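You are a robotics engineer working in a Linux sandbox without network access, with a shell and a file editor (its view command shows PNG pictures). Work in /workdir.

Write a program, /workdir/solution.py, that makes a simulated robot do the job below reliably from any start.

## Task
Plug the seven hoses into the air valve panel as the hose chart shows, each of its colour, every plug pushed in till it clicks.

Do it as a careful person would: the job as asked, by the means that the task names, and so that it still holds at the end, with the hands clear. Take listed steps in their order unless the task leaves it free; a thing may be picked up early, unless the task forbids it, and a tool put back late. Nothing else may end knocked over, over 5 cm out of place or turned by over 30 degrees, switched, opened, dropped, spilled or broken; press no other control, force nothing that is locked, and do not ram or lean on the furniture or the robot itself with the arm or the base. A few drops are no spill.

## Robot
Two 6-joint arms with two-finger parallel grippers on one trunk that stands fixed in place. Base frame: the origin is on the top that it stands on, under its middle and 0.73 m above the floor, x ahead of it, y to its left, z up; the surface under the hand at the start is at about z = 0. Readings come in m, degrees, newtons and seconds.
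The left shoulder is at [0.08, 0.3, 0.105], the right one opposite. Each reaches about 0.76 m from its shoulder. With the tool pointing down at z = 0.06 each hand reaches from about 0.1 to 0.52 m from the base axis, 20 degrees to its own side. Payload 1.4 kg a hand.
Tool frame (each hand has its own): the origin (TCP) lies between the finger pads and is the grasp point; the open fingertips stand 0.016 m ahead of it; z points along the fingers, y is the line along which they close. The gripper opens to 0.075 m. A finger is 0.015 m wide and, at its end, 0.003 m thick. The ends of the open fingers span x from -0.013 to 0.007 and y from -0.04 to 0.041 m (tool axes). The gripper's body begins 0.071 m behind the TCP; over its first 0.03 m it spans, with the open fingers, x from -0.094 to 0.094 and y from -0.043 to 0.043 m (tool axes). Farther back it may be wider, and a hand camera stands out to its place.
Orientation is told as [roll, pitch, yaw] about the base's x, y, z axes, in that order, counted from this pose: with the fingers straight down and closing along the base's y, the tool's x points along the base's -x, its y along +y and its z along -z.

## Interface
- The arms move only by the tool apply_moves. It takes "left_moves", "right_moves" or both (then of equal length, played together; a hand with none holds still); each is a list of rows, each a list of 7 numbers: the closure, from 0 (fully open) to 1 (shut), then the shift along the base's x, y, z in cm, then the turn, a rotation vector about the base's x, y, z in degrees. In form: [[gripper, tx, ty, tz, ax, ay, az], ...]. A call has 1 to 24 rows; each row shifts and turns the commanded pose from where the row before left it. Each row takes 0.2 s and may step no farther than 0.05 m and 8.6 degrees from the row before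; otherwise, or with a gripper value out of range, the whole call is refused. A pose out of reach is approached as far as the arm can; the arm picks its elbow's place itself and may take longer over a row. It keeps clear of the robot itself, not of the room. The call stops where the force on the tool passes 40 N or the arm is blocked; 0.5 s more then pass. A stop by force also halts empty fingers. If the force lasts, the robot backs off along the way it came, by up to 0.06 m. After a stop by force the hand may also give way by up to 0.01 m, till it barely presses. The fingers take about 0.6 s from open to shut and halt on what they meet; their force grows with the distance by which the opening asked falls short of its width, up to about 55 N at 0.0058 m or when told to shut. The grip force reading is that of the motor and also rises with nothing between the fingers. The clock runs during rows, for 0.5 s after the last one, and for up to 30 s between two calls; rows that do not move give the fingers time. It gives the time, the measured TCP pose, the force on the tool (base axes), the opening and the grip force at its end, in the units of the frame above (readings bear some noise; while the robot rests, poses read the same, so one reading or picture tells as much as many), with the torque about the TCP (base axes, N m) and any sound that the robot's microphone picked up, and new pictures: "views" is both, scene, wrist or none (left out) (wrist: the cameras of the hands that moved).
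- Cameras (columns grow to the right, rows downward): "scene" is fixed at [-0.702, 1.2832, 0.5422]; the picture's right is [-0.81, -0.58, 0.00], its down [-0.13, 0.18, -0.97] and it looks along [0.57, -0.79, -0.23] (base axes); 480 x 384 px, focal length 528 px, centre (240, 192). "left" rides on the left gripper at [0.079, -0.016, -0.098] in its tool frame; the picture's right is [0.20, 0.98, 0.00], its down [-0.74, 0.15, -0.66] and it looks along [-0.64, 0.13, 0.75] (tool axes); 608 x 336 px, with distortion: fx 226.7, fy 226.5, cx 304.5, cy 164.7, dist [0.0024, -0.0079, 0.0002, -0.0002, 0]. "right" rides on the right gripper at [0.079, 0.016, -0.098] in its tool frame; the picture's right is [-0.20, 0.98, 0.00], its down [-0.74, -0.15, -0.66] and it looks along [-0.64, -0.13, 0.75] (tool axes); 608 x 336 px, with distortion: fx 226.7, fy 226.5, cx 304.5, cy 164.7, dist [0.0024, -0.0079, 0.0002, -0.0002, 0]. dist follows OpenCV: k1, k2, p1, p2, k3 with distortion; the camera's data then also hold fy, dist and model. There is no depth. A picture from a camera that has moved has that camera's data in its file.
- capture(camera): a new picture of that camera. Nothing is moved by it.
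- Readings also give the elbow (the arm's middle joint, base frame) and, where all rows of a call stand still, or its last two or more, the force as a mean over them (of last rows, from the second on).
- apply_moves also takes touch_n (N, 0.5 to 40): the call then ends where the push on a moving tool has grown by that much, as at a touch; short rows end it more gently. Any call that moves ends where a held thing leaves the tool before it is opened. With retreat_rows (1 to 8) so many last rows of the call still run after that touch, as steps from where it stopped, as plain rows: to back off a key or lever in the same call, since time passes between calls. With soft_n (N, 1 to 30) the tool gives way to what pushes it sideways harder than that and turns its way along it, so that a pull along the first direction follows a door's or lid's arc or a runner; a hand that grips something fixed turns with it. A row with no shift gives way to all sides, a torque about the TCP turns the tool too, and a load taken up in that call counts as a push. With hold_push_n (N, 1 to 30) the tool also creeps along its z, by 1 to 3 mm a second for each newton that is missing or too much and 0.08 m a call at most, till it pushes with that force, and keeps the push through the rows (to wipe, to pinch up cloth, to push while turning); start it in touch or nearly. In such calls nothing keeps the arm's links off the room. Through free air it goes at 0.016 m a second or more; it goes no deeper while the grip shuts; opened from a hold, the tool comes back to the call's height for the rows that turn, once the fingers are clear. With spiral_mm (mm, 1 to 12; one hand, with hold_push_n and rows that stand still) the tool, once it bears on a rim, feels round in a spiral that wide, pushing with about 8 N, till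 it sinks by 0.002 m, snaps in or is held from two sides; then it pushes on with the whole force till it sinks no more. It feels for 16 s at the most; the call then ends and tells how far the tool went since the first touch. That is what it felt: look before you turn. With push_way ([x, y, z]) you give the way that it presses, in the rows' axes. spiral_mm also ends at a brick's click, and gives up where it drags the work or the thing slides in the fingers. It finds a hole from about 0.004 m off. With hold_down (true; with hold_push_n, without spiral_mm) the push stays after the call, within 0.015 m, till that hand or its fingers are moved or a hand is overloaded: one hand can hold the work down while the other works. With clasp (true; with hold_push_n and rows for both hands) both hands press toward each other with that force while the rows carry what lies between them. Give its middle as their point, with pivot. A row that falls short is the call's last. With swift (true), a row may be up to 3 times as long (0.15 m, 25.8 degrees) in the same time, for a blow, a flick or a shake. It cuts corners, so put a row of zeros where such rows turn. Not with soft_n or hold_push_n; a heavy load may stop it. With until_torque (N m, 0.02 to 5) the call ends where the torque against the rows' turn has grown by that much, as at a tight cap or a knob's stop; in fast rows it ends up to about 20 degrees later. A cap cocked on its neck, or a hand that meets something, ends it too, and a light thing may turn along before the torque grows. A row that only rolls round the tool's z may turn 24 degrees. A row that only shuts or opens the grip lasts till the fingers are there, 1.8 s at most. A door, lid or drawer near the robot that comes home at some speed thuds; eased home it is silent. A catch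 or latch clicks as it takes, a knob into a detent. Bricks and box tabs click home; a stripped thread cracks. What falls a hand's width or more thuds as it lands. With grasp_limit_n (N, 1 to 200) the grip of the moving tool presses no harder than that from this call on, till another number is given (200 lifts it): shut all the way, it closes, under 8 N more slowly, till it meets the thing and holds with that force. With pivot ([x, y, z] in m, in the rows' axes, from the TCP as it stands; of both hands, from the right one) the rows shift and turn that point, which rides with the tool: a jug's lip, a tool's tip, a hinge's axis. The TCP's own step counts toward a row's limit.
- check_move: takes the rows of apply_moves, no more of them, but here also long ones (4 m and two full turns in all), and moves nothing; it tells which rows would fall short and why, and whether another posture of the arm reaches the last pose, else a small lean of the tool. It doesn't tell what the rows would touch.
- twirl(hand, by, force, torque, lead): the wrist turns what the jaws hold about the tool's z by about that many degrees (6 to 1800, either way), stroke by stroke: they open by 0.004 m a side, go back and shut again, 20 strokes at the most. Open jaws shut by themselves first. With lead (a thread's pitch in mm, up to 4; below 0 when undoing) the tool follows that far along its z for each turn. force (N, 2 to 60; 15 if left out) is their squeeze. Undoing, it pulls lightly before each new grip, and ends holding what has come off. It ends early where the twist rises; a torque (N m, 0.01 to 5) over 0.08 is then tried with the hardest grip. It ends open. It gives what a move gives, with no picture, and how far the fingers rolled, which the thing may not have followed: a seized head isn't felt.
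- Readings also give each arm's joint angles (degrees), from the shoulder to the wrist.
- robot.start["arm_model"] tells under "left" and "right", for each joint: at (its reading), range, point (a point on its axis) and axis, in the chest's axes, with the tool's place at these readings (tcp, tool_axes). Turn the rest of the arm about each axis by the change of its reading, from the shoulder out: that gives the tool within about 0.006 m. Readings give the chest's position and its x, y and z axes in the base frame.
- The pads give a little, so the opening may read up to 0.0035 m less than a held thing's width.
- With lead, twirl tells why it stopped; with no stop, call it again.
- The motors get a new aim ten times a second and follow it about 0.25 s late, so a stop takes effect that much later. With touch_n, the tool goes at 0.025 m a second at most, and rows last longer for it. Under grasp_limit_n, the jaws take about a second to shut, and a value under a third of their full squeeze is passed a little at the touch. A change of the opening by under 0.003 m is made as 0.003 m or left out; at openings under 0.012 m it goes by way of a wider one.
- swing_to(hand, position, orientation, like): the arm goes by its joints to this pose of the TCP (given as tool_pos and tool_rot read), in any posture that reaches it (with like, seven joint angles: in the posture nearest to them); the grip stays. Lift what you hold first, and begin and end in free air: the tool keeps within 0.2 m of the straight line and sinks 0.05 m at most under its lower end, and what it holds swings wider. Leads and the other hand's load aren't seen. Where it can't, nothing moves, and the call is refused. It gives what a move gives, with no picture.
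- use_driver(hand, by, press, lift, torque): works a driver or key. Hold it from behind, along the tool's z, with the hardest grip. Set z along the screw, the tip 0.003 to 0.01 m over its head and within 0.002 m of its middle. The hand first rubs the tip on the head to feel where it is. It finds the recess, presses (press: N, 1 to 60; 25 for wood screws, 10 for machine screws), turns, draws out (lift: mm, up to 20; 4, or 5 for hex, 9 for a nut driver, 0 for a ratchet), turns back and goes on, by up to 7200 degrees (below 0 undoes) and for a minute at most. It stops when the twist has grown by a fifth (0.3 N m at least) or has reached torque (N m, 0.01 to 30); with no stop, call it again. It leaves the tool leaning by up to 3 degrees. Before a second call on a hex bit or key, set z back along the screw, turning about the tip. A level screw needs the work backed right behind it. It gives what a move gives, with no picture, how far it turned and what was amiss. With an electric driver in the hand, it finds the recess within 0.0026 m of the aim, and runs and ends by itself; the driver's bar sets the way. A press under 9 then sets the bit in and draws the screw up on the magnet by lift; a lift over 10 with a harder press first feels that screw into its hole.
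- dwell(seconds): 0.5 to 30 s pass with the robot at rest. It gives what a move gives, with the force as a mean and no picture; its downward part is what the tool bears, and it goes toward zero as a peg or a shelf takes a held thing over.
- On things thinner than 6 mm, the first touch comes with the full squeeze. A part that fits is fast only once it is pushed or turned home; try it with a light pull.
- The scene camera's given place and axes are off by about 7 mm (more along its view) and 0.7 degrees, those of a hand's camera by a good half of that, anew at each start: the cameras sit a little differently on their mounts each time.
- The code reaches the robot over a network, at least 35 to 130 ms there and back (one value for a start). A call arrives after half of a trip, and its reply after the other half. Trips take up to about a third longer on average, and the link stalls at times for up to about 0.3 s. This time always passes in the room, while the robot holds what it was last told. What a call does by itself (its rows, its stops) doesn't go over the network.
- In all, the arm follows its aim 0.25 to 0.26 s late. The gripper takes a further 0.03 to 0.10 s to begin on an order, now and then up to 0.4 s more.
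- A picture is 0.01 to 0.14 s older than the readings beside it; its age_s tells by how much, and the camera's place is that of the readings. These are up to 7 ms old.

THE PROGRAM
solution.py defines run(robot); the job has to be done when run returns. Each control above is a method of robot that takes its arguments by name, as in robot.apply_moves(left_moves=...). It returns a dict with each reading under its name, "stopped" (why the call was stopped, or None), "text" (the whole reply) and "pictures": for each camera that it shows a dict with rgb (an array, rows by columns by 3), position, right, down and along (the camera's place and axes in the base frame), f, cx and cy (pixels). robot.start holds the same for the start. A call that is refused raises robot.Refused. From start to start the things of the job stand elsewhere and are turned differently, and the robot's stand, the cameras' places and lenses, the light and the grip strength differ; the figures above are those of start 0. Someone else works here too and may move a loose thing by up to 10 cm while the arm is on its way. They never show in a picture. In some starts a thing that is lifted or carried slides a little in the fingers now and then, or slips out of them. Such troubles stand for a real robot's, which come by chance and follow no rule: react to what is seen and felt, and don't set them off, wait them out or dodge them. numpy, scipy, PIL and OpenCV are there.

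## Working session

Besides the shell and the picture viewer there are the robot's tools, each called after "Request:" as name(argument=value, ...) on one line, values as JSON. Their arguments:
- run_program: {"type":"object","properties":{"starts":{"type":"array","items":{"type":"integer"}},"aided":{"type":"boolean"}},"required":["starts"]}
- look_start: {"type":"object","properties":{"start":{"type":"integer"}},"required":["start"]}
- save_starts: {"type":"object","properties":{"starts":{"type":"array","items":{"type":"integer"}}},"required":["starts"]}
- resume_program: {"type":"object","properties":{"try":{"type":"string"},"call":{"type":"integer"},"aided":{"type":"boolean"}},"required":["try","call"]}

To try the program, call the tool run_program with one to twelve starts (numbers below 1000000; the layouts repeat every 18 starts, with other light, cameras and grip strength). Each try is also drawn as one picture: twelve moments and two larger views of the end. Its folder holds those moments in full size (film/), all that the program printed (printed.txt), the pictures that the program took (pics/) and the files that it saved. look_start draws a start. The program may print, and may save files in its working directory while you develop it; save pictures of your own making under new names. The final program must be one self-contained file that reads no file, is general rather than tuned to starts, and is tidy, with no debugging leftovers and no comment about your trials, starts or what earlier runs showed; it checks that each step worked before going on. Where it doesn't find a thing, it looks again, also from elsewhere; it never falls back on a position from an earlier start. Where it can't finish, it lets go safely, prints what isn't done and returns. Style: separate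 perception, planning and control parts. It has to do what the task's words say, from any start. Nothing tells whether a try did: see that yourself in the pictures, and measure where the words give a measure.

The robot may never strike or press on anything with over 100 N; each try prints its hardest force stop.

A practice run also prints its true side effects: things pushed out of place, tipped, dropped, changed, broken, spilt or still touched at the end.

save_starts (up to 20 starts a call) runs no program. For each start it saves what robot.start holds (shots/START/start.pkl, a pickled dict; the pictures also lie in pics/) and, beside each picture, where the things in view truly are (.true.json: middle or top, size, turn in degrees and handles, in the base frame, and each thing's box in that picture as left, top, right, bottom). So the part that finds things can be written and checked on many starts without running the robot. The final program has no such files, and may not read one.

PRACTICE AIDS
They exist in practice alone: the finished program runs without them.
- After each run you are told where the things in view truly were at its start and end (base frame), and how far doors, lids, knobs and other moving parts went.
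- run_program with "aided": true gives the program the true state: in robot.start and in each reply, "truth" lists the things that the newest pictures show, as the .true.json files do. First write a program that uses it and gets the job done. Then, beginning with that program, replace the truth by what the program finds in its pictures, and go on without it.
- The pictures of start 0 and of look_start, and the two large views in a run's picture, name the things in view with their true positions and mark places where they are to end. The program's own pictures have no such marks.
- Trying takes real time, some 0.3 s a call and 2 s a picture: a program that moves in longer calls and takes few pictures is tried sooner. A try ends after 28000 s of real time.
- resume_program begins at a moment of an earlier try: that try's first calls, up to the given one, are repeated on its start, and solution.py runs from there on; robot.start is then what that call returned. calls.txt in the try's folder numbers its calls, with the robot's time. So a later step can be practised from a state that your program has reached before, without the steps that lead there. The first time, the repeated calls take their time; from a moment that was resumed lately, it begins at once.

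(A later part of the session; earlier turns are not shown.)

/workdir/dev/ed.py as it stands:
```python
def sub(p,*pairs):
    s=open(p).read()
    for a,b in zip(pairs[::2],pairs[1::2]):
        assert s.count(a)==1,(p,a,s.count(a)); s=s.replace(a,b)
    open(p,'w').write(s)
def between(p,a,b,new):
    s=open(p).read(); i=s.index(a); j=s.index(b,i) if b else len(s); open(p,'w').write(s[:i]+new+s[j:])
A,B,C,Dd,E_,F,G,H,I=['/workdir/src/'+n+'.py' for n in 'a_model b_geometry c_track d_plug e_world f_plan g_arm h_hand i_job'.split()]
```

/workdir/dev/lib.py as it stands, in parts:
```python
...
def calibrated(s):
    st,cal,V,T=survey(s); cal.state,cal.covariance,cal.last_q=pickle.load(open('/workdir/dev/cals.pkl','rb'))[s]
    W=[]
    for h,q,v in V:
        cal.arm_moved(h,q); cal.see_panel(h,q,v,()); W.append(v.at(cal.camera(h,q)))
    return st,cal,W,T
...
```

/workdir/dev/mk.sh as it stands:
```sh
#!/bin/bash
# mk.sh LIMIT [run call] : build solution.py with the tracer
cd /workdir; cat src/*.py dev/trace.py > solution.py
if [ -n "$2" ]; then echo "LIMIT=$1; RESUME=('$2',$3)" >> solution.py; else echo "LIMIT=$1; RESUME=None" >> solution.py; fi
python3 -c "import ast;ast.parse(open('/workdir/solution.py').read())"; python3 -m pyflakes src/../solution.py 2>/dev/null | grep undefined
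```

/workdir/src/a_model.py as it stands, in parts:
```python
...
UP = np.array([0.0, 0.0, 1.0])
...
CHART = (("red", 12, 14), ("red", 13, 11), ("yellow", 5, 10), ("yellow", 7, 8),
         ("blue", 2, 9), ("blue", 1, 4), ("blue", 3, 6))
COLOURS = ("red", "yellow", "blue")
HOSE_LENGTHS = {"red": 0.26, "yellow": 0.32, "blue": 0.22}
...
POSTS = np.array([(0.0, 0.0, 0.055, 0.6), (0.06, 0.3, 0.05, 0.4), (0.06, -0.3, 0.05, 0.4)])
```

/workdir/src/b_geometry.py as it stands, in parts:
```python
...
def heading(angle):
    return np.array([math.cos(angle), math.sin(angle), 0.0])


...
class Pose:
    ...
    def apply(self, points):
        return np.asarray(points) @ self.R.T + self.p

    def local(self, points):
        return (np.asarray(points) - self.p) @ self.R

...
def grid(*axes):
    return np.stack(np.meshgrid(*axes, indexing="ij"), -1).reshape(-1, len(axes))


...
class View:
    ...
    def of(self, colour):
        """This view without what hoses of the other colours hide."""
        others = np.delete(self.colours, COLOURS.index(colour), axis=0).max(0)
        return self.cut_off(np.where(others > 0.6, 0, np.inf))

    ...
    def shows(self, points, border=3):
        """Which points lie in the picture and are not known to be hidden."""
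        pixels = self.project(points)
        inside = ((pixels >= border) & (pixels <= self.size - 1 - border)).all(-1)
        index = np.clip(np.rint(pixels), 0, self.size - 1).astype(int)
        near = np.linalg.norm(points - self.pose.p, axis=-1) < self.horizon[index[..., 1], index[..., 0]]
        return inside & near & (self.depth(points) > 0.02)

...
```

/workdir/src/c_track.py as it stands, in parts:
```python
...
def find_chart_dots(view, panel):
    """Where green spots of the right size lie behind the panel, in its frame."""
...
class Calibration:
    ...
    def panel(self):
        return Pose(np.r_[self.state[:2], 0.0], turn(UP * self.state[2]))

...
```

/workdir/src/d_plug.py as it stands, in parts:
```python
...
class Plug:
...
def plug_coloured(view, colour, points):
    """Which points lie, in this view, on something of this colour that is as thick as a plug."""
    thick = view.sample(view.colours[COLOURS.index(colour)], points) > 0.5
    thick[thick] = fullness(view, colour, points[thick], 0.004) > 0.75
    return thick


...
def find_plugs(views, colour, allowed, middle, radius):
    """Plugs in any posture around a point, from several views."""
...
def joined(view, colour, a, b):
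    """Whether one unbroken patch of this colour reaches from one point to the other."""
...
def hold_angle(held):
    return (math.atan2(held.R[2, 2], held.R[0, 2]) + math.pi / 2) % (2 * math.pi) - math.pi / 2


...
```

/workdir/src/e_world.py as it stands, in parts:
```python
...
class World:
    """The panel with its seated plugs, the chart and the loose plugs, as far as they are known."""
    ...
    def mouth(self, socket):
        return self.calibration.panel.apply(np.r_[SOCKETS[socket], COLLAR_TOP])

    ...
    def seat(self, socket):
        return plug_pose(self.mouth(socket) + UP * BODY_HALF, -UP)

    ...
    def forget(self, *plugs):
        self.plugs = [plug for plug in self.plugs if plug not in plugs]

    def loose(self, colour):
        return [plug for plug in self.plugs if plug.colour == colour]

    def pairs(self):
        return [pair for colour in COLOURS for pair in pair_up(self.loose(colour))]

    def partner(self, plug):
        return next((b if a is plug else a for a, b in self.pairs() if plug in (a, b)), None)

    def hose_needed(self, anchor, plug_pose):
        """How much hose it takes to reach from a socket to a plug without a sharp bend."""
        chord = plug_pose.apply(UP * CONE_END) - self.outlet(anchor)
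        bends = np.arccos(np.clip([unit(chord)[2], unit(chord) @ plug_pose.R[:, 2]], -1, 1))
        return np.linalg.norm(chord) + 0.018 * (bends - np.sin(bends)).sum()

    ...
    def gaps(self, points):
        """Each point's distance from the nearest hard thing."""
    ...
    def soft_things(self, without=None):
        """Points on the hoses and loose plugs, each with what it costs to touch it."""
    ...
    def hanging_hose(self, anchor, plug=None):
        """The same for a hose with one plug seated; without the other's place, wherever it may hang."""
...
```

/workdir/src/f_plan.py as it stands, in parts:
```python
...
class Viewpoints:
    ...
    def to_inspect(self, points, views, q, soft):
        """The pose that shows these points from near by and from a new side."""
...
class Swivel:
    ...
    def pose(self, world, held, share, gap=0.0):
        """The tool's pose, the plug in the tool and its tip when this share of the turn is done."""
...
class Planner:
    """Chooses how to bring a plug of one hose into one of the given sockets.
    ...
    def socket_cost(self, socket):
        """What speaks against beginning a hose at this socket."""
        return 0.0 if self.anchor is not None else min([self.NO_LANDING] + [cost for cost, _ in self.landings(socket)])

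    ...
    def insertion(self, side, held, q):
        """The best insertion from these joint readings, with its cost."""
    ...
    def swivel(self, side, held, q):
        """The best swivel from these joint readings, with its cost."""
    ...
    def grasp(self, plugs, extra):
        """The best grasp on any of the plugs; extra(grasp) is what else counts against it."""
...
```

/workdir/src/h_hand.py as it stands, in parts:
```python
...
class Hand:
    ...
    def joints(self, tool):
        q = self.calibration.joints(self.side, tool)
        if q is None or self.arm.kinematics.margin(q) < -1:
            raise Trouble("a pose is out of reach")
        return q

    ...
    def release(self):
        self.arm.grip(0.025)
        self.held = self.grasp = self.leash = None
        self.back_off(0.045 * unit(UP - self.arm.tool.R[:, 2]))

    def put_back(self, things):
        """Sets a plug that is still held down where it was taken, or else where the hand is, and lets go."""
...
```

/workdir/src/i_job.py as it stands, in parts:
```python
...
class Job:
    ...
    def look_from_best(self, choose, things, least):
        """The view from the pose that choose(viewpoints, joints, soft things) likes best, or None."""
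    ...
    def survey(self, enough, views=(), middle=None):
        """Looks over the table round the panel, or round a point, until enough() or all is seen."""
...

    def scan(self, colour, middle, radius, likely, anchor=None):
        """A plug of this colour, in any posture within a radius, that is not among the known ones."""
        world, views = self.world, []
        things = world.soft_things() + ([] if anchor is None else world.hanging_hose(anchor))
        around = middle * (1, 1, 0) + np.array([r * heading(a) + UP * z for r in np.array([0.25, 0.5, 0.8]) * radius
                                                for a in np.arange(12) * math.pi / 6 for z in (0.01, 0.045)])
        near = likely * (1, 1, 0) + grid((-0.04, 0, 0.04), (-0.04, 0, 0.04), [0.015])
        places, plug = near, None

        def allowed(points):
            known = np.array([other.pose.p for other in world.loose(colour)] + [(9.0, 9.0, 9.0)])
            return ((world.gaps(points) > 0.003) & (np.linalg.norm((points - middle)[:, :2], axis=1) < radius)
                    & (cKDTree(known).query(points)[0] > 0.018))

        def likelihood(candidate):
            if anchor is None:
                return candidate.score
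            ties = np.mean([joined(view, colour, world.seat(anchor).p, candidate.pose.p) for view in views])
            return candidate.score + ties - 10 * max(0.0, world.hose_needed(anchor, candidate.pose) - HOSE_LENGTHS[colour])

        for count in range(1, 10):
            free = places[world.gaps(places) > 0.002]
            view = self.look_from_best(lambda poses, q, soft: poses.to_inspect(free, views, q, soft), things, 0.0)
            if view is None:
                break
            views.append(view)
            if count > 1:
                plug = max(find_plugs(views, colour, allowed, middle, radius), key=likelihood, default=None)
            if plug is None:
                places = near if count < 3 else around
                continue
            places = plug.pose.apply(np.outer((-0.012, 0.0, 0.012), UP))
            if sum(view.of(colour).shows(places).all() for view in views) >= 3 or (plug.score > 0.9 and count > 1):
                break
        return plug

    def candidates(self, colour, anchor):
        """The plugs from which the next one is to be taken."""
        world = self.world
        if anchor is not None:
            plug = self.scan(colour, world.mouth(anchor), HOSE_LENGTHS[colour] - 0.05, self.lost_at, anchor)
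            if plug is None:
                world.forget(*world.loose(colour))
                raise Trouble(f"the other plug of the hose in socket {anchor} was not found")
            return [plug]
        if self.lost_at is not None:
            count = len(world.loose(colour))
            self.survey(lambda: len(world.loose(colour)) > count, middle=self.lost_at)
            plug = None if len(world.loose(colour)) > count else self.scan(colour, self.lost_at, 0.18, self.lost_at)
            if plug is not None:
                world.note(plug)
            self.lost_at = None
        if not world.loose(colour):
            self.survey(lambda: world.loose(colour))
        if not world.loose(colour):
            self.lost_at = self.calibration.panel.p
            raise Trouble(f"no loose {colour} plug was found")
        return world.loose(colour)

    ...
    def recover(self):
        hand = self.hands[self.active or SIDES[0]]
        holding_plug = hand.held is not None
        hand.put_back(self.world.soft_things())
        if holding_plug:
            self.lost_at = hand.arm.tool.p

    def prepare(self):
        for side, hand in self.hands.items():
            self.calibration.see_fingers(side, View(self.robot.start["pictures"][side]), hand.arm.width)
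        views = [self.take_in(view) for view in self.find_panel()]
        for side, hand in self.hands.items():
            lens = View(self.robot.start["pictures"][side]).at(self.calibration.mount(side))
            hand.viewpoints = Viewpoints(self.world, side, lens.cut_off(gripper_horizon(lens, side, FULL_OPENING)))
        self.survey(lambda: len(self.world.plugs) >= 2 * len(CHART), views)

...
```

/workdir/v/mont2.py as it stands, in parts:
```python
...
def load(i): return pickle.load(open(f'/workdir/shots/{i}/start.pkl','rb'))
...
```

```bash
cd /workdir && cat src/d_plug.py
```

```text
# ======================================================================================
# Perception: plugs and hoses
# ======================================================================================

def plug_pose(centre, axis):
    """A plug's frame: z from the hose towards the stem, x as far up as it can be."""
    z = unit(np.asarray(axis, float))
    y = unit(np.cross(z, UP if abs(z[2]) < 0.95 else [1.0, 0.0, 0.0]))
    return Pose(np.asarray(centre, float), np.column_stack([np.cross(y, z), y, z]))


def plug_outline(view, pose):
    """Points (in the plug's frame) on the outline of its coloured part, with tangents and normals."""
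    corners = np.vstack([OCTAGON * radius + UP * z for radius, z in BODY_RINGS])
    pixels = view.project(pose.apply(corners))
    hull = cv2.convexHull(pixels.astype(np.float32), returnPoints=False)[:, 0]
    points, tangents = [], []
    for a, b in zip(hull, np.roll(hull, -1)):
        count = int(np.linalg.norm(corners[b] - corners[a]) / 0.0018 + 0.5)
        points += [corners[a] + (corners[b] - corners[a]) * (k + 0.5) / count for k in range(count)]
        tangents += [unit(corners[b] - corners[a])] * count
    points, tangents = np.reshape(points, (-1, 3)), np.reshape(tangents, (-1, 3))
    eye = pose.local(view.pose.p)
    aside = unit(np.cross(UP, eye))
    front = points[:, 2] > 0
    clear = np.abs(points @ aside) > np.where(front, (STEM_RADIUS + 0.0006) * (eye[2] > -0.2 * np.linalg.norm(eye)),
                                              CONE_RADII[0] + 0.0006)
    points, tangents = points[clear], tangents[clear]
    outward = points.copy()
    if abs(unit(eye)[2]) < 0.6:
        for sign in (-1, 1):
            root, end = sign * aside * CONE_RADII[0] - UP * BODY_HALF, sign * aside * CONE_RADII[1] + UP * CONE_END
            cone = root + np.outer((0.5, 0.65, 0.8), end - root)
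            points, tangents = np.vstack([points, cone]), np.vstack([tangents, [unit(end - root)] * 3])
            outward = np.vstack([outward, [sign * aside] * 3])
    return points, tangents, outward


def colour_midpoints(view, pixels, normals):
    """How far along each normal the colour is half way between those on both sides of an edge."""
    steps = np.arange(-2, 2.01, 0.5)
    line = (pixels[:, None] + steps[:, None] * normals[:, None]).astype(np.float32)
    profile = cv2.remap(view.rgb, line[..., 0], line[..., 1], cv2.INTER_LINEAR,
                        borderMode=cv2.BORDER_REPLICATE).astype(float)
    across = profile[:, -1] - profile[:, 0]
    share = ((profile - profile[:, :1]) * across[:, None]).sum(2) / ((across ** 2).sum(1)[:, None] + 1)
    return np.clip(2.25 - 0.5 * np.clip(share, 0, 1).sum(1), -1, 1)


def body_marks(view, colour, pose):
    """The outline of the coloured part, its inward directions, and the image that rises that way."""
    points, tangents, outward = plug_outline(view, pose)
    return points, tangents, -outward, view.colours[COLOURS.index(colour)], 0.1


def rim_marks(view, colour, pose):
    """The same for the rim where the light face towards the camera meets the shaded rear."""
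    near = math.copysign(RIM_RADIUS, pose.local(view.pose.p)[1])
    points = grid(np.linspace(-0.0016, 0.0016, 5), [near], [-BODY_HALF])
    return points, np.tile([1.0, 0.0, 0.0], (5, 1)), np.tile(UP, (5, 1)), np.log(view.grey + 5), 0.05


def stem_marks(view, colour, pose):
    """The same for the end of the bare stem, against whatever lies behind it."""
    near = math.copysign(1.0, pose.local(view.pose.p)[1])
    outward = np.array([heading(near * a) for a in np.radians((0, 20, 45, 70, 90, 110, 135, 160, 180))])
    points = STEM_RADIUS * outward + UP * (STEM_END - STEM_BEVEL)
    x, y = np.clip(np.rint(view.project(pose.apply(points[4] * (0, 0.5, 1)))), 0, view.size - 1).astype(int)
    unlike = np.linalg.norm(view.rgb.astype(np.float32) - view.rgb[y, x], axis=2) / (view.grey[y, x] + 40)
    return points, np.cross(UP, outward), outward, cv2.GaussianBlur(unlike, (0, 0), 0.5), 0.15


def fit_plug(views, colour, guess, spread, reaches=(4, 3, 2, 2), kinds=(body_marks,)):
    """Fits the plug's edges to one or more views.

    spread is the guess's standard error in the plug's own frame: a shift, then a turn. A seventh
    unknown lets the outline swell, as it does in a blurred picture. Returns the pose and the share
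    of its edges that were met.
    """
    prior, x = np.diag(1 / np.r_[spread, 0.3] ** 2), np.zeros(7)
    for reach in reaches:
        pose, marks, count = guess @ Pose(x[:3], turn(x[3:6])), [], 0
        for view, kind in itertools.product(views, kinds):
            points, tangents, rising, image, least = kind(view, colour, pose)
            keep = view.shows(pose.apply(points))
            if keep.any():
                pixels, normals = edge_normals(view, pose.apply(points[keep]), tangents[keep] @ pose.R.T,
                                               rising[keep] @ pose.R.T)
                offsets, rise = find_edges(image, pixels, normals, reach)
                if kind is not rim_marks:
                    offsets += colour_midpoints(view, pixels + offsets[:, None] * normals, normals)
                found = rise > least
                marks.append((view, points[keep][found], (pixels + offsets[:, None] * normals)[found], normals[found],
                              kind is body_marks))
                count += keep.sum()
        if sum(len(mark[1]) for mark in marks) < 8:
            return guess, 0.0

        def residual(t):
            moved = guess @ Pose(t[:3], turn(t[3:6]))
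            return np.concatenate([((view.project(moved.apply(points)) - targets) * normals).sum(1) + swells * t[6]
                                   for view, points, targets, normals, swells in marks])

        x, _, errors = robust_step(residual, x, prior, 0.5 * reach + 0.2, 0.5)
    return guess @ Pose(x[:3], turn(x[3:6])), float((np.abs(errors) < 0.7).sum() / max(count, 20))


@dataclass(eq=False)
class Plug:
    colour: str
    pose: Pose
    score: float = 1.0

    @property
    def axis(self):
        return self.pose.R[:, 2]

    @property
    def rear(self):
        return self.pose.apply(UP * CONE_END)

    @property
    def lies_flat(self):
        return self.pose.p[2] < 0.011 and abs(self.axis[2]) < 0.25


def fullness(view, colour, points, radius):
    """The mean colour in a square of this half-size around each point."""
    table = cv2.integral(view.colours[COLOURS.index(colour)])
    pixels, half = view.project(points) + 0.5, radius * view.focal[0] / np.maximum(view.depth(points), 0.02)
    return sum(sx * sy * map_coordinates(table, [pixels[:, 1] + sy * half, pixels[:, 0] + sx * half],
                                         order=1, mode="nearest")
               for sx in (-1, 1) for sy in (-1, 1)) / (2 * half) ** 2


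# Places along and beside a plug's axis, with the weight of the colour there.
PLUG_PATTERN = np.array([(z, s, 1.0) for z in (-10, -5, 0, 5, 10) for s in (-4.5, 0, 4.5)]
                        + [(z, 0, 1.5) for z in (-15, -19, -23, -27)]
                        + [(z, s, -1.0) for z in (-10, -5, 0, 5, 10) for s in (-9.5, 9.5)]
                        + [(z, s, -1.0) for z in (-20, -25) for s in (-7.5, 7.5)]
                        + [(z, s, -1.2) for z in (15.5, 19) for s in (-4, 0, 4)]) * [MM, MM, 1]


def plug_scores(views, colour, centres, axes):
    """How well a plug at each centre (rows) and along each axis (columns) suits the views; at most 1."""
    along, beside, weight = PLUG_PATTERN.T
    signed = np.array([np.maximum(weight, 0), np.maximum(-weight, 0)]).T
    coloured, seen = 0.0, 0.0
    for view in views:
        ray = unit(centres - view.pose.p)[:, None]
        aside = np.cross(axes, ray)
        slant = np.abs((axes * ray).sum(2)) / np.maximum(np.linalg.norm(aside, axis=2), 0.3)
        reach = along + (along > BODY_HALF) * BODY_FLAT * slant[..., None]
        points = (centres[:, None, None] + reach[..., None] * axes[:, None]
                  + beside[:, None] * unit(aside)[:, :, None])
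        shown = view.shows(points)
        coloured = coloured + (view.sample(view.colours[COLOURS.index(colour)], points) * shown) @ signed
        seen = seen + shown @ signed
    share = coloured / np.maximum(seen, 0.75 * min(len(views), 2) * signed.sum(0))
    return share[..., 0] - coloured[..., 1] / np.maximum(seen[..., 1], 1)


def pick_plugs(views, colour, centres, axes, spread):
    """The plugs among these centres and axes, best first."""
    if not len(centres):
        return []
    plugs = []
    scores = np.vstack([plug_scores(views, colour, centres[k:k + 200], axes) for k in range(0, len(centres), 200)])
    while scores.max() > 0.6:
        row, column = np.unravel_index(scores.argmax(), scores.shape)
        pose, share = fit_plug(views, colour, plug_pose(centres[row], axes[column]), spread)
        if share > 0.45:
            plugs.append(Plug(colour, pose, (share + scores.max()) / 2))
        gap = centres - centres[row]
        gap -= np.clip(gap @ axes[column], -0.015, 0.015)[:, None] * axes[column]
        scores[np.linalg.norm(gap, axis=1) < (0.009 if share > 0.45 else 0.004)] = 0
    return plugs


def shows_well(view, points):
    """Which points the view shows near and steeply enough to find a plug there."""
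    rays = points - view.pose.p
    return view.shows(points) & (np.linalg.norm(rays, axis=-1) < np.minimum(0.42, -2.4 * rays[..., 2]))


def plug_coloured(view, colour, points):
    """Which points lie, in this view, on something of this colour that is as thick as a plug."""
    thick = view.sample(view.colours[COLOURS.index(colour)], points) > 0.5
    thick[thick] = fullness(view, colour, points[thick], 0.004) > 0.75
    return thick


def find_lying_plugs(view, colour, allowed):
    """Plugs that lie on the table, from one view; allowed(points) tells where they can be."""
    view, offsets = view.of(colour), np.arange(-0.38, 0.38, 0.002)
    centres = grid(view.pose.p[0] + offsets, view.pose.p[1] + offsets, [BODY_FLAT])
    centres = centres[shows_well(view, centres)]
    centres = centres[plug_coloured(view, colour, centres)]
    axes = np.array([heading(a) for a in np.radians(np.arange(0, 360, 12))])
    return pick_plugs([view], colour, centres[allowed(centres)], axes, (0.0005, 0.003, 0.003, 0.15, 0.02, 0.4))


def find_plugs(views, colour, allowed, middle, radius):
    """Plugs in any posture around a point, from several views."""
    views, offsets = [view.of(colour) for view in views], np.arange(-radius, radius, 0.003)
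    centres = grid(middle[0] + offsets, middle[1] + offsets, np.arange(0.006, 0.1, 0.003))
    for_it, against = np.zeros((2, len(centres)), int)
    for view in views:
        shown, thick = view.shows(centres), plug_coloured(view, colour, centres)
        for_it, against = for_it + (shown & thick), against + (shown & ~thick)
        keep = against <= len(views) // 4
        centres, for_it, against = centres[keep], for_it[keep], against[keep]
    centres = centres[for_it >= 2 + against]
    centres = centres[allowed(centres)]
    count = np.arange(130) + 0.5
    rise, around = 1.6 * count / len(count) - 1, 2.39996 * count
    axes = np.c_[np.sqrt(1 - rise ** 2) * np.cos(around), np.sqrt(1 - rise ** 2) * np.sin(around), rise]
    return pick_plugs(views, colour, centres[::len(centres) // 1200 + 1], axes, (0.003,) * 3 + (0.25, 0.25, 0.4))


def refind_plug(view, plug):
    """The plug near where it was and at the same height, from one view; or None."""
    view, offsets = view.of(plug.colour), np.arange(-0.026, 0.027, 0.002)
    centres = plug.pose.p + grid(offsets, offsets, [0.0])
    centres = centres[view.shows(centres)]
    tips = grid(*[(-0.25, 0.0, 0.25)] * 2, [0.0]) * (not plug.lies_flat)
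    axes = np.unique(unit(np.vstack([tips + turn(UP * yaw) @ plug.axis for yaw in (-0.4, -0.2, 0.0, 0.2, 0.4)])), axis=0)
    level = np.sqrt(1 - (UP @ plug_pose(plug.pose.p, plug.axis).R) ** 2 + 1e-9)
    spread = np.r_[0.0005 + 0.003 * level, 0.15, 0.02 if plug.lies_flat else 0.1, 0.4]
    found = pick_plugs([view], plug.colour, centres[plug_coloured(view, plug.colour, centres)], axes, spread)
    return min(found, key=lambda other: np.linalg.norm(other.pose.p - plug.pose.p), default=None)


def joined(view, colour, a, b):
    """Whether one unbroken patch of this colour reaches from one point to the other."""
    ends = np.array([a, b])
    mask = cv2.dilate((view.colours[COLOURS.index(colour)] > 0.3).astype(np.uint8), np.ones((3, 3), np.uint8))
    pixels = np.rint(view.project(ends)).astype(int)
    if (pixels < 0).any() or (pixels >= view.size).any():
        return False
    first, second = cv2.connectedComponents(mask)[1][pixels[:, 1], pixels[:, 0]]
    return bool(first == second > 0)


def spin_frame(axis, closing):
    """A plug's axes with z along its axis and x as near to the fingers' closing line as can be."""
    z = unit(axis)
    x = unit(closing - z * (closing @ z))
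    return np.column_stack([x, skew(z) @ x, z])


def holding(angle, along):
    """A plug in the tool frame, held at a place on its axis and turned from the tool's x towards its z."""
    axis = np.array([math.cos(angle), 0.0, math.sin(angle)])
    return Pose(PAD - along * axis, spin_frame(axis, np.array([0.0, 1.0, 0.0])))


def hold_angle(held):
    return (math.atan2(held.R[2, 2], held.R[0, 2]) + math.pi / 2) % (2 * math.pi) - math.pi / 2


def hold_place(held):
    return held.local(PAD)[2]


def swivelled(held, angle):
    """The held plug after it has turned between the pads to this angle."""
    pivot, R = held.apply(UP * hold_place(held)), turn([0, hold_angle(held) - angle, 0])
    return Pose(pivot + R @ (held.p - pivot), R @ held.R)


def tool_for(centre, axis, closing, held):
    return Pose(centre, spin_frame(axis, closing)) @ held.inverse()


def coverage(view, colour, pose, rings=BODY_RINGS):
    """How many pixels within the outline of the plug's body have its colour, and how many have not."""
    mask = np.zeros(view.grey.shape, np.uint8)
    pixels = view.project(pose.apply(np.vstack([OCTAGON * radius + UP * z for radius, z in rings])))
    hull = cv2.convexHull(np.rint(16 * pixels).astype(np.int32))
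    cv2.fillConvexPoly(mask, hull, 1, shift=4)
    x, y, width, height = np.maximum(cv2.boundingRect(hull // 16), 0)
    box = np.s_[y:y + height + 1, x:x + width + 1]
    coloured = view.colours[COLOURS.index(colour)][box][(mask[box] > 0) & (view.horizon[box] > 0)]
    return coloured.sum(), (1 - coloured).sum()


def slid_to(view, held, miss):
    """The held plug, moved along the camera's line of sight until miss(plug) is zero."""
    step = MM * unit(held.apply(UP * BODY_HALF) - view.pose.p)
    return held.shifted(step * miss(held) / (miss(held) - miss(held.shifted(step))))


def off_pads(held):
    """How far the plug's axis passes from the middle of the pads."""
    return held.local(PAD)[1]


def tilt_evidence(view, colour, held):
    """How well the rear rim, the cone's end and the stem's tip are seen where this pose puts them."""
    near = math.copysign(1.0, held.local(view.pose.p)[1])

    def rises(radius, places):
        points = held.apply(grid((-0.0013, 0.0, 0.0013), [near * radius], places))
        light = [np.log(view.sample(view.grey, points + way * 0.0008 * held.R[:, 2]) + 5) for way in (-1, 1)]
        return np.tanh((light[1] - light[0]).reshape(3, -1).mean(0) / 0.2)

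    face = np.abs(rises(BODY_FLAT, np.arange(-0.009, 0.004, 0.001))).max()
    return (rises(RIM_RADIUS, [-BODY_HALF])[0] - 0.8 * face + 0.3 * abs(rises(CONE_RADII[1], [CONE_END])[0])
            + 0.4 * abs(rises(STEM_RADIUS, [STEM_END - STEM_BEVEL])[0]))


def fit_held_plug(view, colour, expected, miss):
    """The plug between the fingers, from a view posed in the tool frame, and whether it was seen clearly.

    One view does not tell how far away the plug is; miss(plug) is zero where that is right.
    Returns None for the plug if it is not there.
    """
    view, best = view.of(colour), (-np.inf, None, 0.0)
    for angle, along in grid(np.arange(-0.6, 0.61, 0.1), np.arange(-8, 9) * MM):
        guess = swivelled(expected, hold_angle(expected) + angle) @ Pose(UP * along, np.eye(3))
        hits, misses = coverage(view, colour, guess)
        score = hits - 1.5 * misses - 25 * (abs(angle) > 0.05) - 100 * abs(angle) - 8 * (along / 0.003) ** 2
        if score > best[0]:
            best = (score, guess, hits / (hits + misses + 20))
    _, held, share = best
    if share < 0.6:
        return None, False
    if not UPRIGHT[0] < hold_angle(held) < UPRIGHT[1]:
        return held, False
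    held, _ = fit_plug([view], colour, held, (0.0005, 0.002, 0.002, 0.01, 0.01, 0.03), (4, 3, 2))
    edge = held.apply([0.0, math.copysign(BODY_FLAT, held.local(view.pose.p)[1]), BODY_RINGS[1][1]])
    tilts = [Pose(edge + R @ (held.p - edge), R @ held.R) for R in map(turn, grid([0], np.arange(-0.5, 0.5, 0.015), [0]))]
    tilts = [slid_to(view, tilt, miss) for tilt in tilts]
    scores = [tilt_evidence(view, colour, tilt) - ((hold_angle(tilt) - hold_angle(expected)) / 0.6) ** 2
              for tilt in tilts]
    held = tilts[np.argmax(scores)]
    for _ in range(2):
        held, share = fit_plug([view], colour, held, (0.0006, 0.0005, 0.001, 0.03, 0.015, 0.1), (2,),
                               (body_marks, rim_marks, stem_marks))
        held = slid_to(view, held, miss)
    return held, bool(max(scores) > 0.5 and share > 0.62)
```

```bash
cd /workdir && cat > dev/t10.py <<'EOF'
exec(open('dev/lib.py').read())
PL=pickle.load(open('dev/plugs.pkl','rb'))
D=math.degrees
for s in map(int,sys.argv[1:]):
    st,cal,W,T=calibrated(s); w=World(cal)
    dots=[d for v in W for d in find_chart_dots(v,cal.panel)]
    w.dot=np.median(dots,0) if dots else None
    w.plugs=[Plug(c,Pose(p,R)) for c,p,R in PL[s]]
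    print('==',s,cal.panel.p,len(dots),w.dot,len(w.plugs),len(w.pairs()))
    for colour,a,b in CHART:
        t=time.time(); P=Planner(w,colour,(a,b),None)
        goal=w.mouth(min((a,b),key=P.socket_cost))
        cost,g=P.grasp(w.loose(colour),lambda g:5*np.linalg.norm(g.plug.pose.p-goal))
        if g is None: print('   ',colour,a,'NONE',[p.pose.p.round(2) for p in w.loose(colour)]); continue
        o=w.partner(g.plug); w.forget(g.plug,o); P=Planner(w,colour,(a,b),None)
        q=cal.joints(g.side,g.tool); c2,sw=P.swivel(g.side,g.held,q)
        if sw is None: print('   ',colour,a,'NOSWIVEL'); continue
        tool,held,tip=sw.pose(w,g.held,1.0); c3,ins=P.insertion(g.side,held,cal.joints(g.side,tool))
        print('   ',colour,a,'%.1f'%cost,g.side,g.plug.pose.p[:2],'phi %.0f'%(D(hold_angle(g.held))),'| wall',(sw.spot[:2]*1000).round(),sw.sense,'%.0f>%.0f'%(D(sw.slope),D(sw.angle)),'| ins',ins.socket,'%.1f'%c3,'h %.0f'%(D(math.atan2(ins.closing[1],ins.closing[0]))-90),'sc',np.round([P.socket_cost(a),P.socket_cost(b)],1),'land',None if ins.landing is None else (cal.panel.local(ins.landing)[:2]*1000).round(),'%.1fs'%(time.time()-t))
        w.seated[a]=w.seated[b]=colour
EOF
python3 dev/t10.py 2 0 & python3 dev/t10.py 16 5 > /tmp/o2; wait; cat /tmp/o2
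```

```text
== 2 [0.37 0.02 0.  ] 5 [0.24 0.09 0.05] 13 6
    red 12 5.2 left [0.42 0.27] phi 170 | wall [ 80. 144.] 1 25>80 | ins 12 1.9 h -90 sc [1.9 3.3] land [-141.  -22.] 1.0s
    red 13 2.5 left [0.54 0.2 ] phi 0 | wall [ 80. 144.] -1 25>80 | ins 13 0.0 h 45 sc [0.  1.9] land [ 35. 229.] 1.0s
    yellow 5 2.3 left [0.32 0.25] phi 170 | wall [ -3. 162.] 1 25>80 | ins 5 0.0 h -120 sc [0. 0.] land [-25. 265.] 1.8s
    yellow 7 2.5 right [ 0.44 -0.26] phi 170 | wall [  20. -162.] 1 25>80 | ins 7 0.0 h 75 sc [0. 0.] land [  77. -252.] 1.4s
    blue 2 2.9 left [0.19 0.16] phi 160 | wall [-74. 162.] 1 25>80 | ins 2 0.0 h -105 sc [0.  1.4] land [-170.   89.] 2.2s
    blue 1 4.1 right [ 0.3  -0.26] phi 160 | wall [ -50. -162.] 1 25>80 | ins 1 0.1 h -255 sc [0.1 0. ] land [-207.   42.] 1.4s
    blue 3 2.6 right [ 0.25 -0.24] phi 170 | wall [ -50. -162.] 1 25>80 | ins 6 0.2 h -240 sc [0.1 0. ] land [ -68. -256.] 1.3s
== 0 [ 0.37 -0.08  0.  ] 9 [0.19 0.1  0.05] 14 7
    red 12 6.1 left [0.44 0.2 ] phi 170 | wall [ -3. 162.] 1 25>60 | ins 12 2.4 h -105 sc [1.7 8. ] land [-141.  -23.] 0.8s
    red 13 2.8 left [0.5  0.21] phi 170 | wall [ 20. 162.] 1 25>70 | ins 13 0.2 h -90 sc [0.  1.8] land [ 64. 241.] 0.8s
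    yellow 5 2.4 left [0.36 0.14] phi 170 | wall [ -3. 162.] 1 25>80 | ins 5 0.0 h -120 sc [0. 0.] land [-25. 265.] 1.6s
    yellow 7 2.4 right [ 0.42 -0.35] phi 0 | wall [  20. -162.] -1 25>80 | ins 7 0.0 h -45 sc [0. 0.] land [  57. -309.] 1.9s
    blue 2 2.6 left [0.15 0.03] phi 160 | wall [-105.   36.] 1 25>80 | ins 2 0.0 h -60 sc [0.  1.4] land [-171.   88.] 2.2s
    blue 1 3.4 right [ 0.19 -0.24] phi 10 | wall [-50. 162.] -1 25>80 | ins 1 0.1 h 90 sc [0.1 0. ] land [-171.  130.] 1.9s
    blue 3 2.4 right [ 0.32 -0.32] phi 10 | wall [ -50. -162.] -1 25>80 | ins 6 0.2 h -75 sc [0.1 0. ] land [ -67. -256.] 1.6s
== 16 [0.31 0.27 0.  ] 3 [0.22 0.11 0.05] 13 6
    red 12 5.9 left [0.36 0.55] phi 0 | wall [ 80. 144.] -1 25>80 | ins 12 2.4 h 45 sc [2.4 8. ] land [-135.  -64.] 0.9s
    red 13 2.8 left [0.47 0.52] phi 0 | wall [109. 144.] -1 25>80 | ins 13 0.0 h 75 sc [0.  2.3] land [ 95. 245.] 0.9s
    yellow 5 2.5 left [0.32 0.56] phi 0 | wall [ -3. 162.] -1 25>80 | ins 5 0.0 h 75 sc [0. 0.] land [-25. 265.] 1.5s
    yellow 7 2.4 left [ 0.34 -0.  ] phi 0 | wall [ -27. -162.] -1 25>80 | ins 7 0.0 h -75 sc [0. 0.] land [-170. -135.] 1.4s
    blue 2 3.2 left [0.26 0.05] phi 0 | wall [ -74. -162.] -1 25>80 | ins 2 0.0 h -60 sc [0.  1.7] land [-171.  -88.] 2.0s
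    blue 1 2.8 left [0.12 0.49] phi 0 | wall [-74. 162.] -1 25>80 | ins 4 0.2 h 60 sc [0.5 0. ] land [-97. 243.] 1.6s
    blue 3 2.5 left [0.2  0.04] phi 0 | wall [ -50. -162.] -1 25>80 | ins 6 0.1 h -60 sc [0.1 0. ] land [ -68. -256.] 1.6s
== 5 [0.36 0.12 0.  ] 4 [0.21 0.11 0.05] 14 7
    red 12 5.0 left [0.41 0.37] phi 0 | wall [ 80. 144.] -1 25>80 | ins 12 1.7 h 60 sc [1.7 8. ] land [-141.  -21.] 1.4s
    red 13 2.5 left [0.51 0.37] phi 0 | wall [ 94. 144.] -1 25>80 | ins 13 0.0 h 90 sc [0.  1.7] land [ 64. 241.] 1.2s
    yellow 5 4.5 right [ 0.45 -0.13] phi 160 | wall [  20. -162.] 1 25>70 | ins 10 0.2 h -240 sc [0. 0.] land [  55. -284.] 2.0s
    yellow 7 5.9 left [0.33 0.38] phi 0 | wall [ -27. -162.] -1 25>80 | ins 7 0.0 h -75 sc [0. 0.] land [-184.  -22.] 1.9s
    blue 2 2.8 right [ 0.16 -0.  ] phi 160 | wall [ -97. -162.] 1 25>70 | ins 2 0.2 h -240 sc [0.  1.4] land [-171.  -88.] 1.8s
    blue 1 2.7 left [0.2  0.32] phi 0 | wall [-74. 162.] -1 25>80 | ins 4 0.2 h 60 sc [0.1 0. ] land [-97. 243.] 1.6s
    blue 3 2.7 right [ 0.36 -0.16] phi 170 | wall [ -50. -162.] 1 25>80 | ins 6 0.2 h -240 sc [0.1 0. ] land [ -68. -256.] 1.4s
```

```bash
cd /workdir && cat > /tmp/e.py <<'EOF'
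exec(open('/workdir/dev/ed.py').read())
between(I,"    def scan(self","    def candidates",'''    def scan(self, colour, middle, radius, likely, anchor=None):
        """A plug of this colour, in any posture within a radius, that is not among the known ones."""
        world, views = self.world, []
        things = world.soft_things() + ([] if anchor is None else world.hanging_hose(anchor))
        known = cKDTree([other.pose.p for other in world.loose(colour)] + [world.seat(n).p for n in world.seated]
                        + [POSTS[0, :3]])

        def allowed(points):
            return ((world.gaps(points) > 0.003) & (np.linalg.norm((points - middle)[:, :2], axis=1) < radius)
                    & (known.query(points)[0] > 0.018))

        def likelihood(candidate):
            if anchor is None:
                return candidate.score
            ties = np.mean([joined(view, colour, world.seat(anchor).p, candidate.pose.p) for view in views])
            return candidate.score + ties - 10 * max(0.0, world.hose_needed(anchor, candidate.pose) - HOSE_LENGTHS[colour])

        around = middle * (1, 1, 0) + np.array([r * heading(a) + UP * z for r in np.array([0.25, 0.5, 0.8]) * radius
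                                                for a in np.arange(12) * math.pi / 6 for z in (0.01, 0.045)])
        places, plug = likely * (1, 1, 0) + grid((-0.04, 0, 0.04), (-0.04, 0, 0.04), [0.015]), None
        for count in range(1, 10):
            free = places[world.gaps(places) > 0.002]
            view = self.look_from_best(lambda poses, q, soft: poses.to_inspect(free, views, q, soft), things, 0.0)
            if view is None:
                break
            views.append(view)
            if count > 1:
                plug = max(find_plugs(views, colour, allowed, middle, radius), key=likelihood, default=None)
            if plug is not None:
                places = plug.pose.apply(np.outer((-0.012, 0.0, 0.012), UP))
                if sum(view.of(colour).shows(places).all() for view in views) >= 3 or plug.score > 0.9:
                    break
                continue
            hints = plug_hints(views, colour, allowed, middle, radius)
            places = hints[np.argsort(np.linalg.norm(hints - likely, axis=1))[:12]] if len(hints) else around
        return plug

''')
sub(Dd,"def refind_plug(view, plug):",'''def plug_hints(views, colour, allowed, middle, radius):
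    """Places on the table that just one of the views shows, and in the colour and thickness of a plug."""
    offsets = np.arange(-radius, radius, 0.004)
    places = grid(middle[0] + offsets, middle[1] + offsets, [0.01])
    shown = np.array([view.of(colour).shows(places) for view in views])
    thick = np.array([plug_coloured(view, colour, places) for view in views])
    places = places[(shown.sum(0) == 1) & (shown & thick).any(0)]
    return places[allowed(places)]


def refind_plug(view, plug):''')
sub(I,'''        holding_plug = hand.held is not None
        hand.put_back(self.world.soft_things())
        if holding_plug:
            self.lost_at = hand.arm.tool.p
''','''        if hand.held is not None:
            hand.put_back(self.world.soft_things())
            self.lost_at = hand.arm.tool.p
        elif hand.arm.tool.p[2] < 0.1:
            hand.release()
''',
'''        self.survey(lambda: len(self.world.plugs) >= 2 * len(CHART), views)''',
'''        self.survey(lambda: all(len(self.world.loose(colour)) >= 2 * [hose[0] for hose in CHART].count(colour)
                                for colour in COLOURS), views)''')
EOF
python3 /tmp/e.py && dev/mk.sh 6 && sed -n 1,335p src/c_track.py | grep -n "def \|class " 
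```

```text
(no output)
```

Request:
run_program(starts=[2,0,16,5], aided=true)

```text
start 2: the program ran to its end; ended at 172 s after 93 calls; force stops 0; side effects: none; picture: runs/030_start2/film.png
truly, at the start (base frame, m): blue air hose middle [0.168, 0.238, 0.003]; blue hose plug middle [0.15, 0.158, 0.006], turned 160.0 degrees; blue hose plug middle [0.195, 0.161, 0.006], turned 164.0 degrees; blue air hose middle [0.213, -0.31, 0.003]; blue hose plug middle [0.209, -0.228, 0.006], turned 150.0 degrees; blue hose plug middle [0.253, -0.239, 0.006], turned 138.0 degrees; blue air hose middle [0.33, -0.332, 0.003]; blue hose plug middle [0.309, -0.253, 0.006], turned 162.0 degrees; blue hose plug middle [0.354, -0.254, 0.006], turned 150.0 degrees; yellow air hose middle [0.277, 0.346, 0.003]; yellow hose plug middle [0.281, 0.24, 0.006], turned 162.0 degrees; yellow hose plug middle [0.324, 0.251, 0.006], turned 170.0 degrees; yellow air hose middle [0.393, -0.353, 0.003]; yellow hose plug middle [0.399, -0.247, 0.006], turned 136.0 degrees; yellow hose plug middle [0.442, -0.259, 0.006], turned 138.0 degrees; red air hose middle [0.456, 0.354, 0.003]
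truly, at the end (base frame, m): blue air hose middle [0.168, 0.238, 0.003]; blue hose plug middle [0.15, 0.158, 0.006], turned 160.0 degrees; blue hose plug middle [0.195, 0.161, 0.006], turned 164.0 degrees; blue air hose middle [0.213, -0.31, 0.003]; blue hose plug middle [0.209, -0.228, 0.006], turned 150.0 degrees; blue hose plug middle [0.253, -0.239, 0.006], turned 138.0 degrees; blue air hose middle [0.33, -0.332, 0.003]; blue hose plug middle [0.309, -0.253, 0.006], turned 162.0 degrees; blue hose plug middle [0.354, -0.254, 0.006], turned 150.0 degrees; yellow air hose middle [0.277, 0.346, 0.003]; yellow hose plug middle [0.281, 0.24, 0.006], turned 162.0 degrees; yellow hose plug middle [0.324, 0.251, 0.006], turned 170.0 degrees; yellow air hose middle [0.393, -0.353, 0.003]; yellow hose plug middle [0.399, -0.247, 0.006], turned 136.0 degrees; yellow hose plug middle [0.442, -0.259, 0.006], turned 138.0 degrees; red air hose middle [0.335, 0.078, 0.068]
Hose 12-14: the left arm was held up; trying again.
Hose 12-14: no red plug can be reached; trying again.
Hose 12-14: no red plug can be reached; trying again.
Hose 12-14: no red plug can be reached; trying again.
Hose 12-14: no red plug can be reached; trying again.

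start 0: the program ran to its end; ended at 367 s after 217 calls; force stops 0; side effects: none; picture: runs/030_start0/film.png
truly, at the start (base frame, m): blue air hose middle [0.094, 0.084, 0.003]; blue hose plug middle [0.195, -0.242, 0.006], turned 134.0 degrees; blue air hose middle [0.329, -0.396, 0.003]; blue hose plug middle [0.317, -0.315, 0.006], turned 156.0 degrees; blue hose plug middle [0.362, -0.321, 0.006], turned 143.0 degrees; yellow air hose middle [0.369, 0.246, 0.003]; yellow hose plug middle [0.312, 0.156, 0.006], turned 0.0 degrees; yellow hose plug middle [0.355, 0.14, 0.006], turned 131.0 degrees; yellow air hose middle [0.431, -0.45, 0.003]; yellow hose plug middle [0.429, -0.344, 0.006], turned 141.0 degrees; yellow hose plug middle [0.473, -0.352, 0.006], turned 143.0 degrees; red air hose middle [0.417, 0.275, 0.017]; red hose plug middle [0.391, 0.189, 0.008], turned -17.0 degrees; red hose plug middle [0.447, 0.19, 0.007], turned 15.0 degrees; red air hose middle [0.489, 0.297, 0.003]; red hose plug middle [0.496, 0.206, 0.006], turned 174.0 degrees
truly, at the end (base frame, m): blue air hose middle [0.094, 0.084, 0.003]; blue air hose middle [0.15, -0.311, 0.003]; blue hose plug middle [0.151, -0.229, 0.006], turned 147.0 degrees; blue hose plug middle [0.195, -0.242, 0.006], turned 134.0 degrees; blue air hose middle [0.329, -0.396, 0.003]; blue hose plug middle [0.362, -0.321, 0.006], turned 143.0 degrees; yellow air hose middle [0.368, 0.245, 0.003]; yellow hose plug middle [0.312, 0.156, 0.006], turned 150.0 degrees; yellow hose plug middle [0.353, 0.139, 0.006], turned 135.0 degrees; yellow air hose middle [0.431, -0.45, 0.003]; yellow hose plug middle [0.429, -0.344, 0.006], turned 141.0 degrees; yellow hose plug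 middle [0.473, -0.352, 0.006], turned 143.0 degrees; red air hose middle [0.482, -0.126, 0.042]; red hose plug middle [0.395, -0.141, 0.041], turned -150.0 degrees; red air hose middle [0.491, 0.306, 0.005]; red hose plug middle [0.429, 0.214, 0.006], turned 37.0 degrees
Hose 12-14: the plug did not click in socket 12; trying again.
Hose 12-14: the plug did not click in socket 14; trying again.
Hose 12-14: the fingers did not close on the plug's body; trying again.
Hose 13-11: the plug does not sit well in the fingers; trying again.

start 16: the program ran to its end; ended at 211 s after 123 calls; force stops 0; side effects: none; picture: runs/030_start16/film.png
truly, at the start (base frame, m): blue air hose middle [0.06, 0.544, 0.003]; blue hose plug middle [0.078, 0.464, 0.006], turned -174.0 degrees; blue hose plug middle [0.117, 0.486, 0.006], turned -171.0 degrees; blue air hose middle [0.228, -0.032, 0.004]; blue hose plug middle [0.161, 0.015, 0.007], turned 39.0 degrees; blue hose plug middle [0.196, 0.043, 0.007], turned 39.0 degrees; blue air hose middle [0.242, -0.03, 0.006]; blue hose plug middle [0.263, 0.05, 0.007], turned -130.0 degrees; blue hose plug middle [0.299, 0.027, 0.007], turned 136.0 degrees; yellow air hose middle [0.294, 0.656, 0.003]; yellow hose plug middle [0.278, 0.55, 0.006], turned 152.0 degrees; yellow hose plug middle [0.323, 0.553, 0.006], turned 160.0 degrees; yellow air hose middle [0.371, -0.1, 0.003]; yellow hose plug middle [0.34, 0.002, 0.006], turned 157.0 degrees; yellow hose plug middle [0.385, 0.006, 0.006], turned 159.0 degrees; red air hose middle [0.402, 0.631, 0.003]
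truly, at the end (base frame, m): blue air hose middle [0.06, 0.544, 0.003]; blue hose plug middle [0.078, 0.464, 0.006], turned -174.0 degrees; blue hose plug middle [0.117, 0.486, 0.006], turned -171.0 degrees; blue air hose middle [0.228, -0.032, 0.004]; blue hose plug middle [0.161, 0.015, 0.007], turned 39.0 degrees; blue hose plug middle [0.196, 0.043, 0.007], turned 39.0 degrees; blue air hose middle [0.242, -0.03, 0.006]; blue hose plug middle [0.263, 0.05, 0.007], turned -130.0 degrees; blue hose plug middle [0.299, 0.027, 0.007], turned 136.0 degrees; yellow air hose middle [0.294, 0.656, 0.003]; yellow hose plug middle [0.278, 0.55, 0.006], turned 152.0 degrees; yellow hose plug middle [0.322, 0.553, 0.006], turned 168.0 degrees; yellow air hose middle [0.371, -0.1, 0.003]; yellow hose plug middle [0.34, 0.002, 0.006], turned 157.0 degrees; yellow hose plug middle [0.385, 0.006, 0.006], turned 159.0 degrees; red air hose middle [0.237, 0.265, 0.054]
Hose 12-14: no free way for the left hand; trying again.
Hose 12-14: no free way for the left hand; trying again.
Hose 12-14: no free way for the left hand; trying again.
Hose 12-14: no free way for the left hand; trying again.
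Hose 12-14: no free way for the left hand; trying again.

start 5: the program ran to its end; ended at 344 s after 170 calls; force stops 0; side effects: none; picture: runs/030_start5/film.png
truly, at the start (base frame, m): blue hose plug middle [0.195, 0.322, 0.006], turned 132.0 degrees; blue air hose middle [0.165, -0.081, 0.003]; blue hose plug middle [0.115, -0.017, 0.006], turned -174.0 degrees; blue hose plug middle [0.156, 0.001, 0.006], turned 174.0 degrees; blue air hose middle [0.319, -0.227, 0.003]; blue hose plug middle [0.316, -0.146, 0.006], turned 150.0 degrees; blue hose plug middle [0.359, -0.156, 0.006], turned 138.0 degrees; yellow air hose middle [0.328, 0.486, 0.016]; yellow hose plug middle [0.31, 0.384, 0.006], turned 173.0 degrees; yellow hose plug middle [0.335, 0.382, 0.007], turned -173.0 degrees; yellow air hose middle [0.479, -0.224, 0.003]; yellow hose plug middle [0.452, -0.121, 0.006], turned 154.0 degrees; yellow hose plug middle [0.497, -0.119, 0.006], turned 156.0 degrees; red air hose middle [0.398, 0.458, 0.003]; red hose plug middle [0.41, 0.367, 0.006], turned -176.0 degrees; red hose plug middle [0.452, 0.384, 0.006], turned 179.0 degrees
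truly, at the end (base frame, m): blue air hose middle [0.213, 0.402, 0.003]; blue hose plug middle [0.156, 0.343, 0.006], turned 129.0 degrees; blue hose plug middle [0.195, 0.322, 0.006], turned 132.0 degrees; blue air hose middle [0.165, -0.081, 0.003]; blue hose plug middle [0.115, -0.017, 0.006], turned -174.0 degrees; blue hose plug middle [0.156, 0.001, 0.006], turned 174.0 degrees; blue air hose middle [0.319, -0.227, 0.003]; blue hose plug middle [0.316, -0.146, 0.006], turned 150.0 degrees; blue hose plug middle [0.359, -0.156, 0.006], turned 138.0 degrees; yellow air hose middle [0.328, 0.486, 0.016]; yellow hose plug middle [0.31, 0.384, 0.006], turned 173.0 degrees; yellow hose plug middle [0.335, 0.382, 0.007], turned -173.0 degrees; yellow air hose middle [0.479, -0.224, 0.003]; yellow hose plug middle [0.452, -0.121, 0.006], turned 154.0 degrees; yellow hose plug middle [0.497, -0.119, 0.006], turned 156.0 degrees; red air hose middle [0.381, 0.174, 0.079]
Hose 12-14: the fingers did not get down to the plug; trying again.
Hose 12-14: the fingers did not get down to the plug; trying again.
Hose 12-14: the fingers did not get down to the plug; trying again.
Hose 12-14: no red plug can be reached; trying again.
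Hose 12-14: the fingers did not close on the plug's body; trying again.
```

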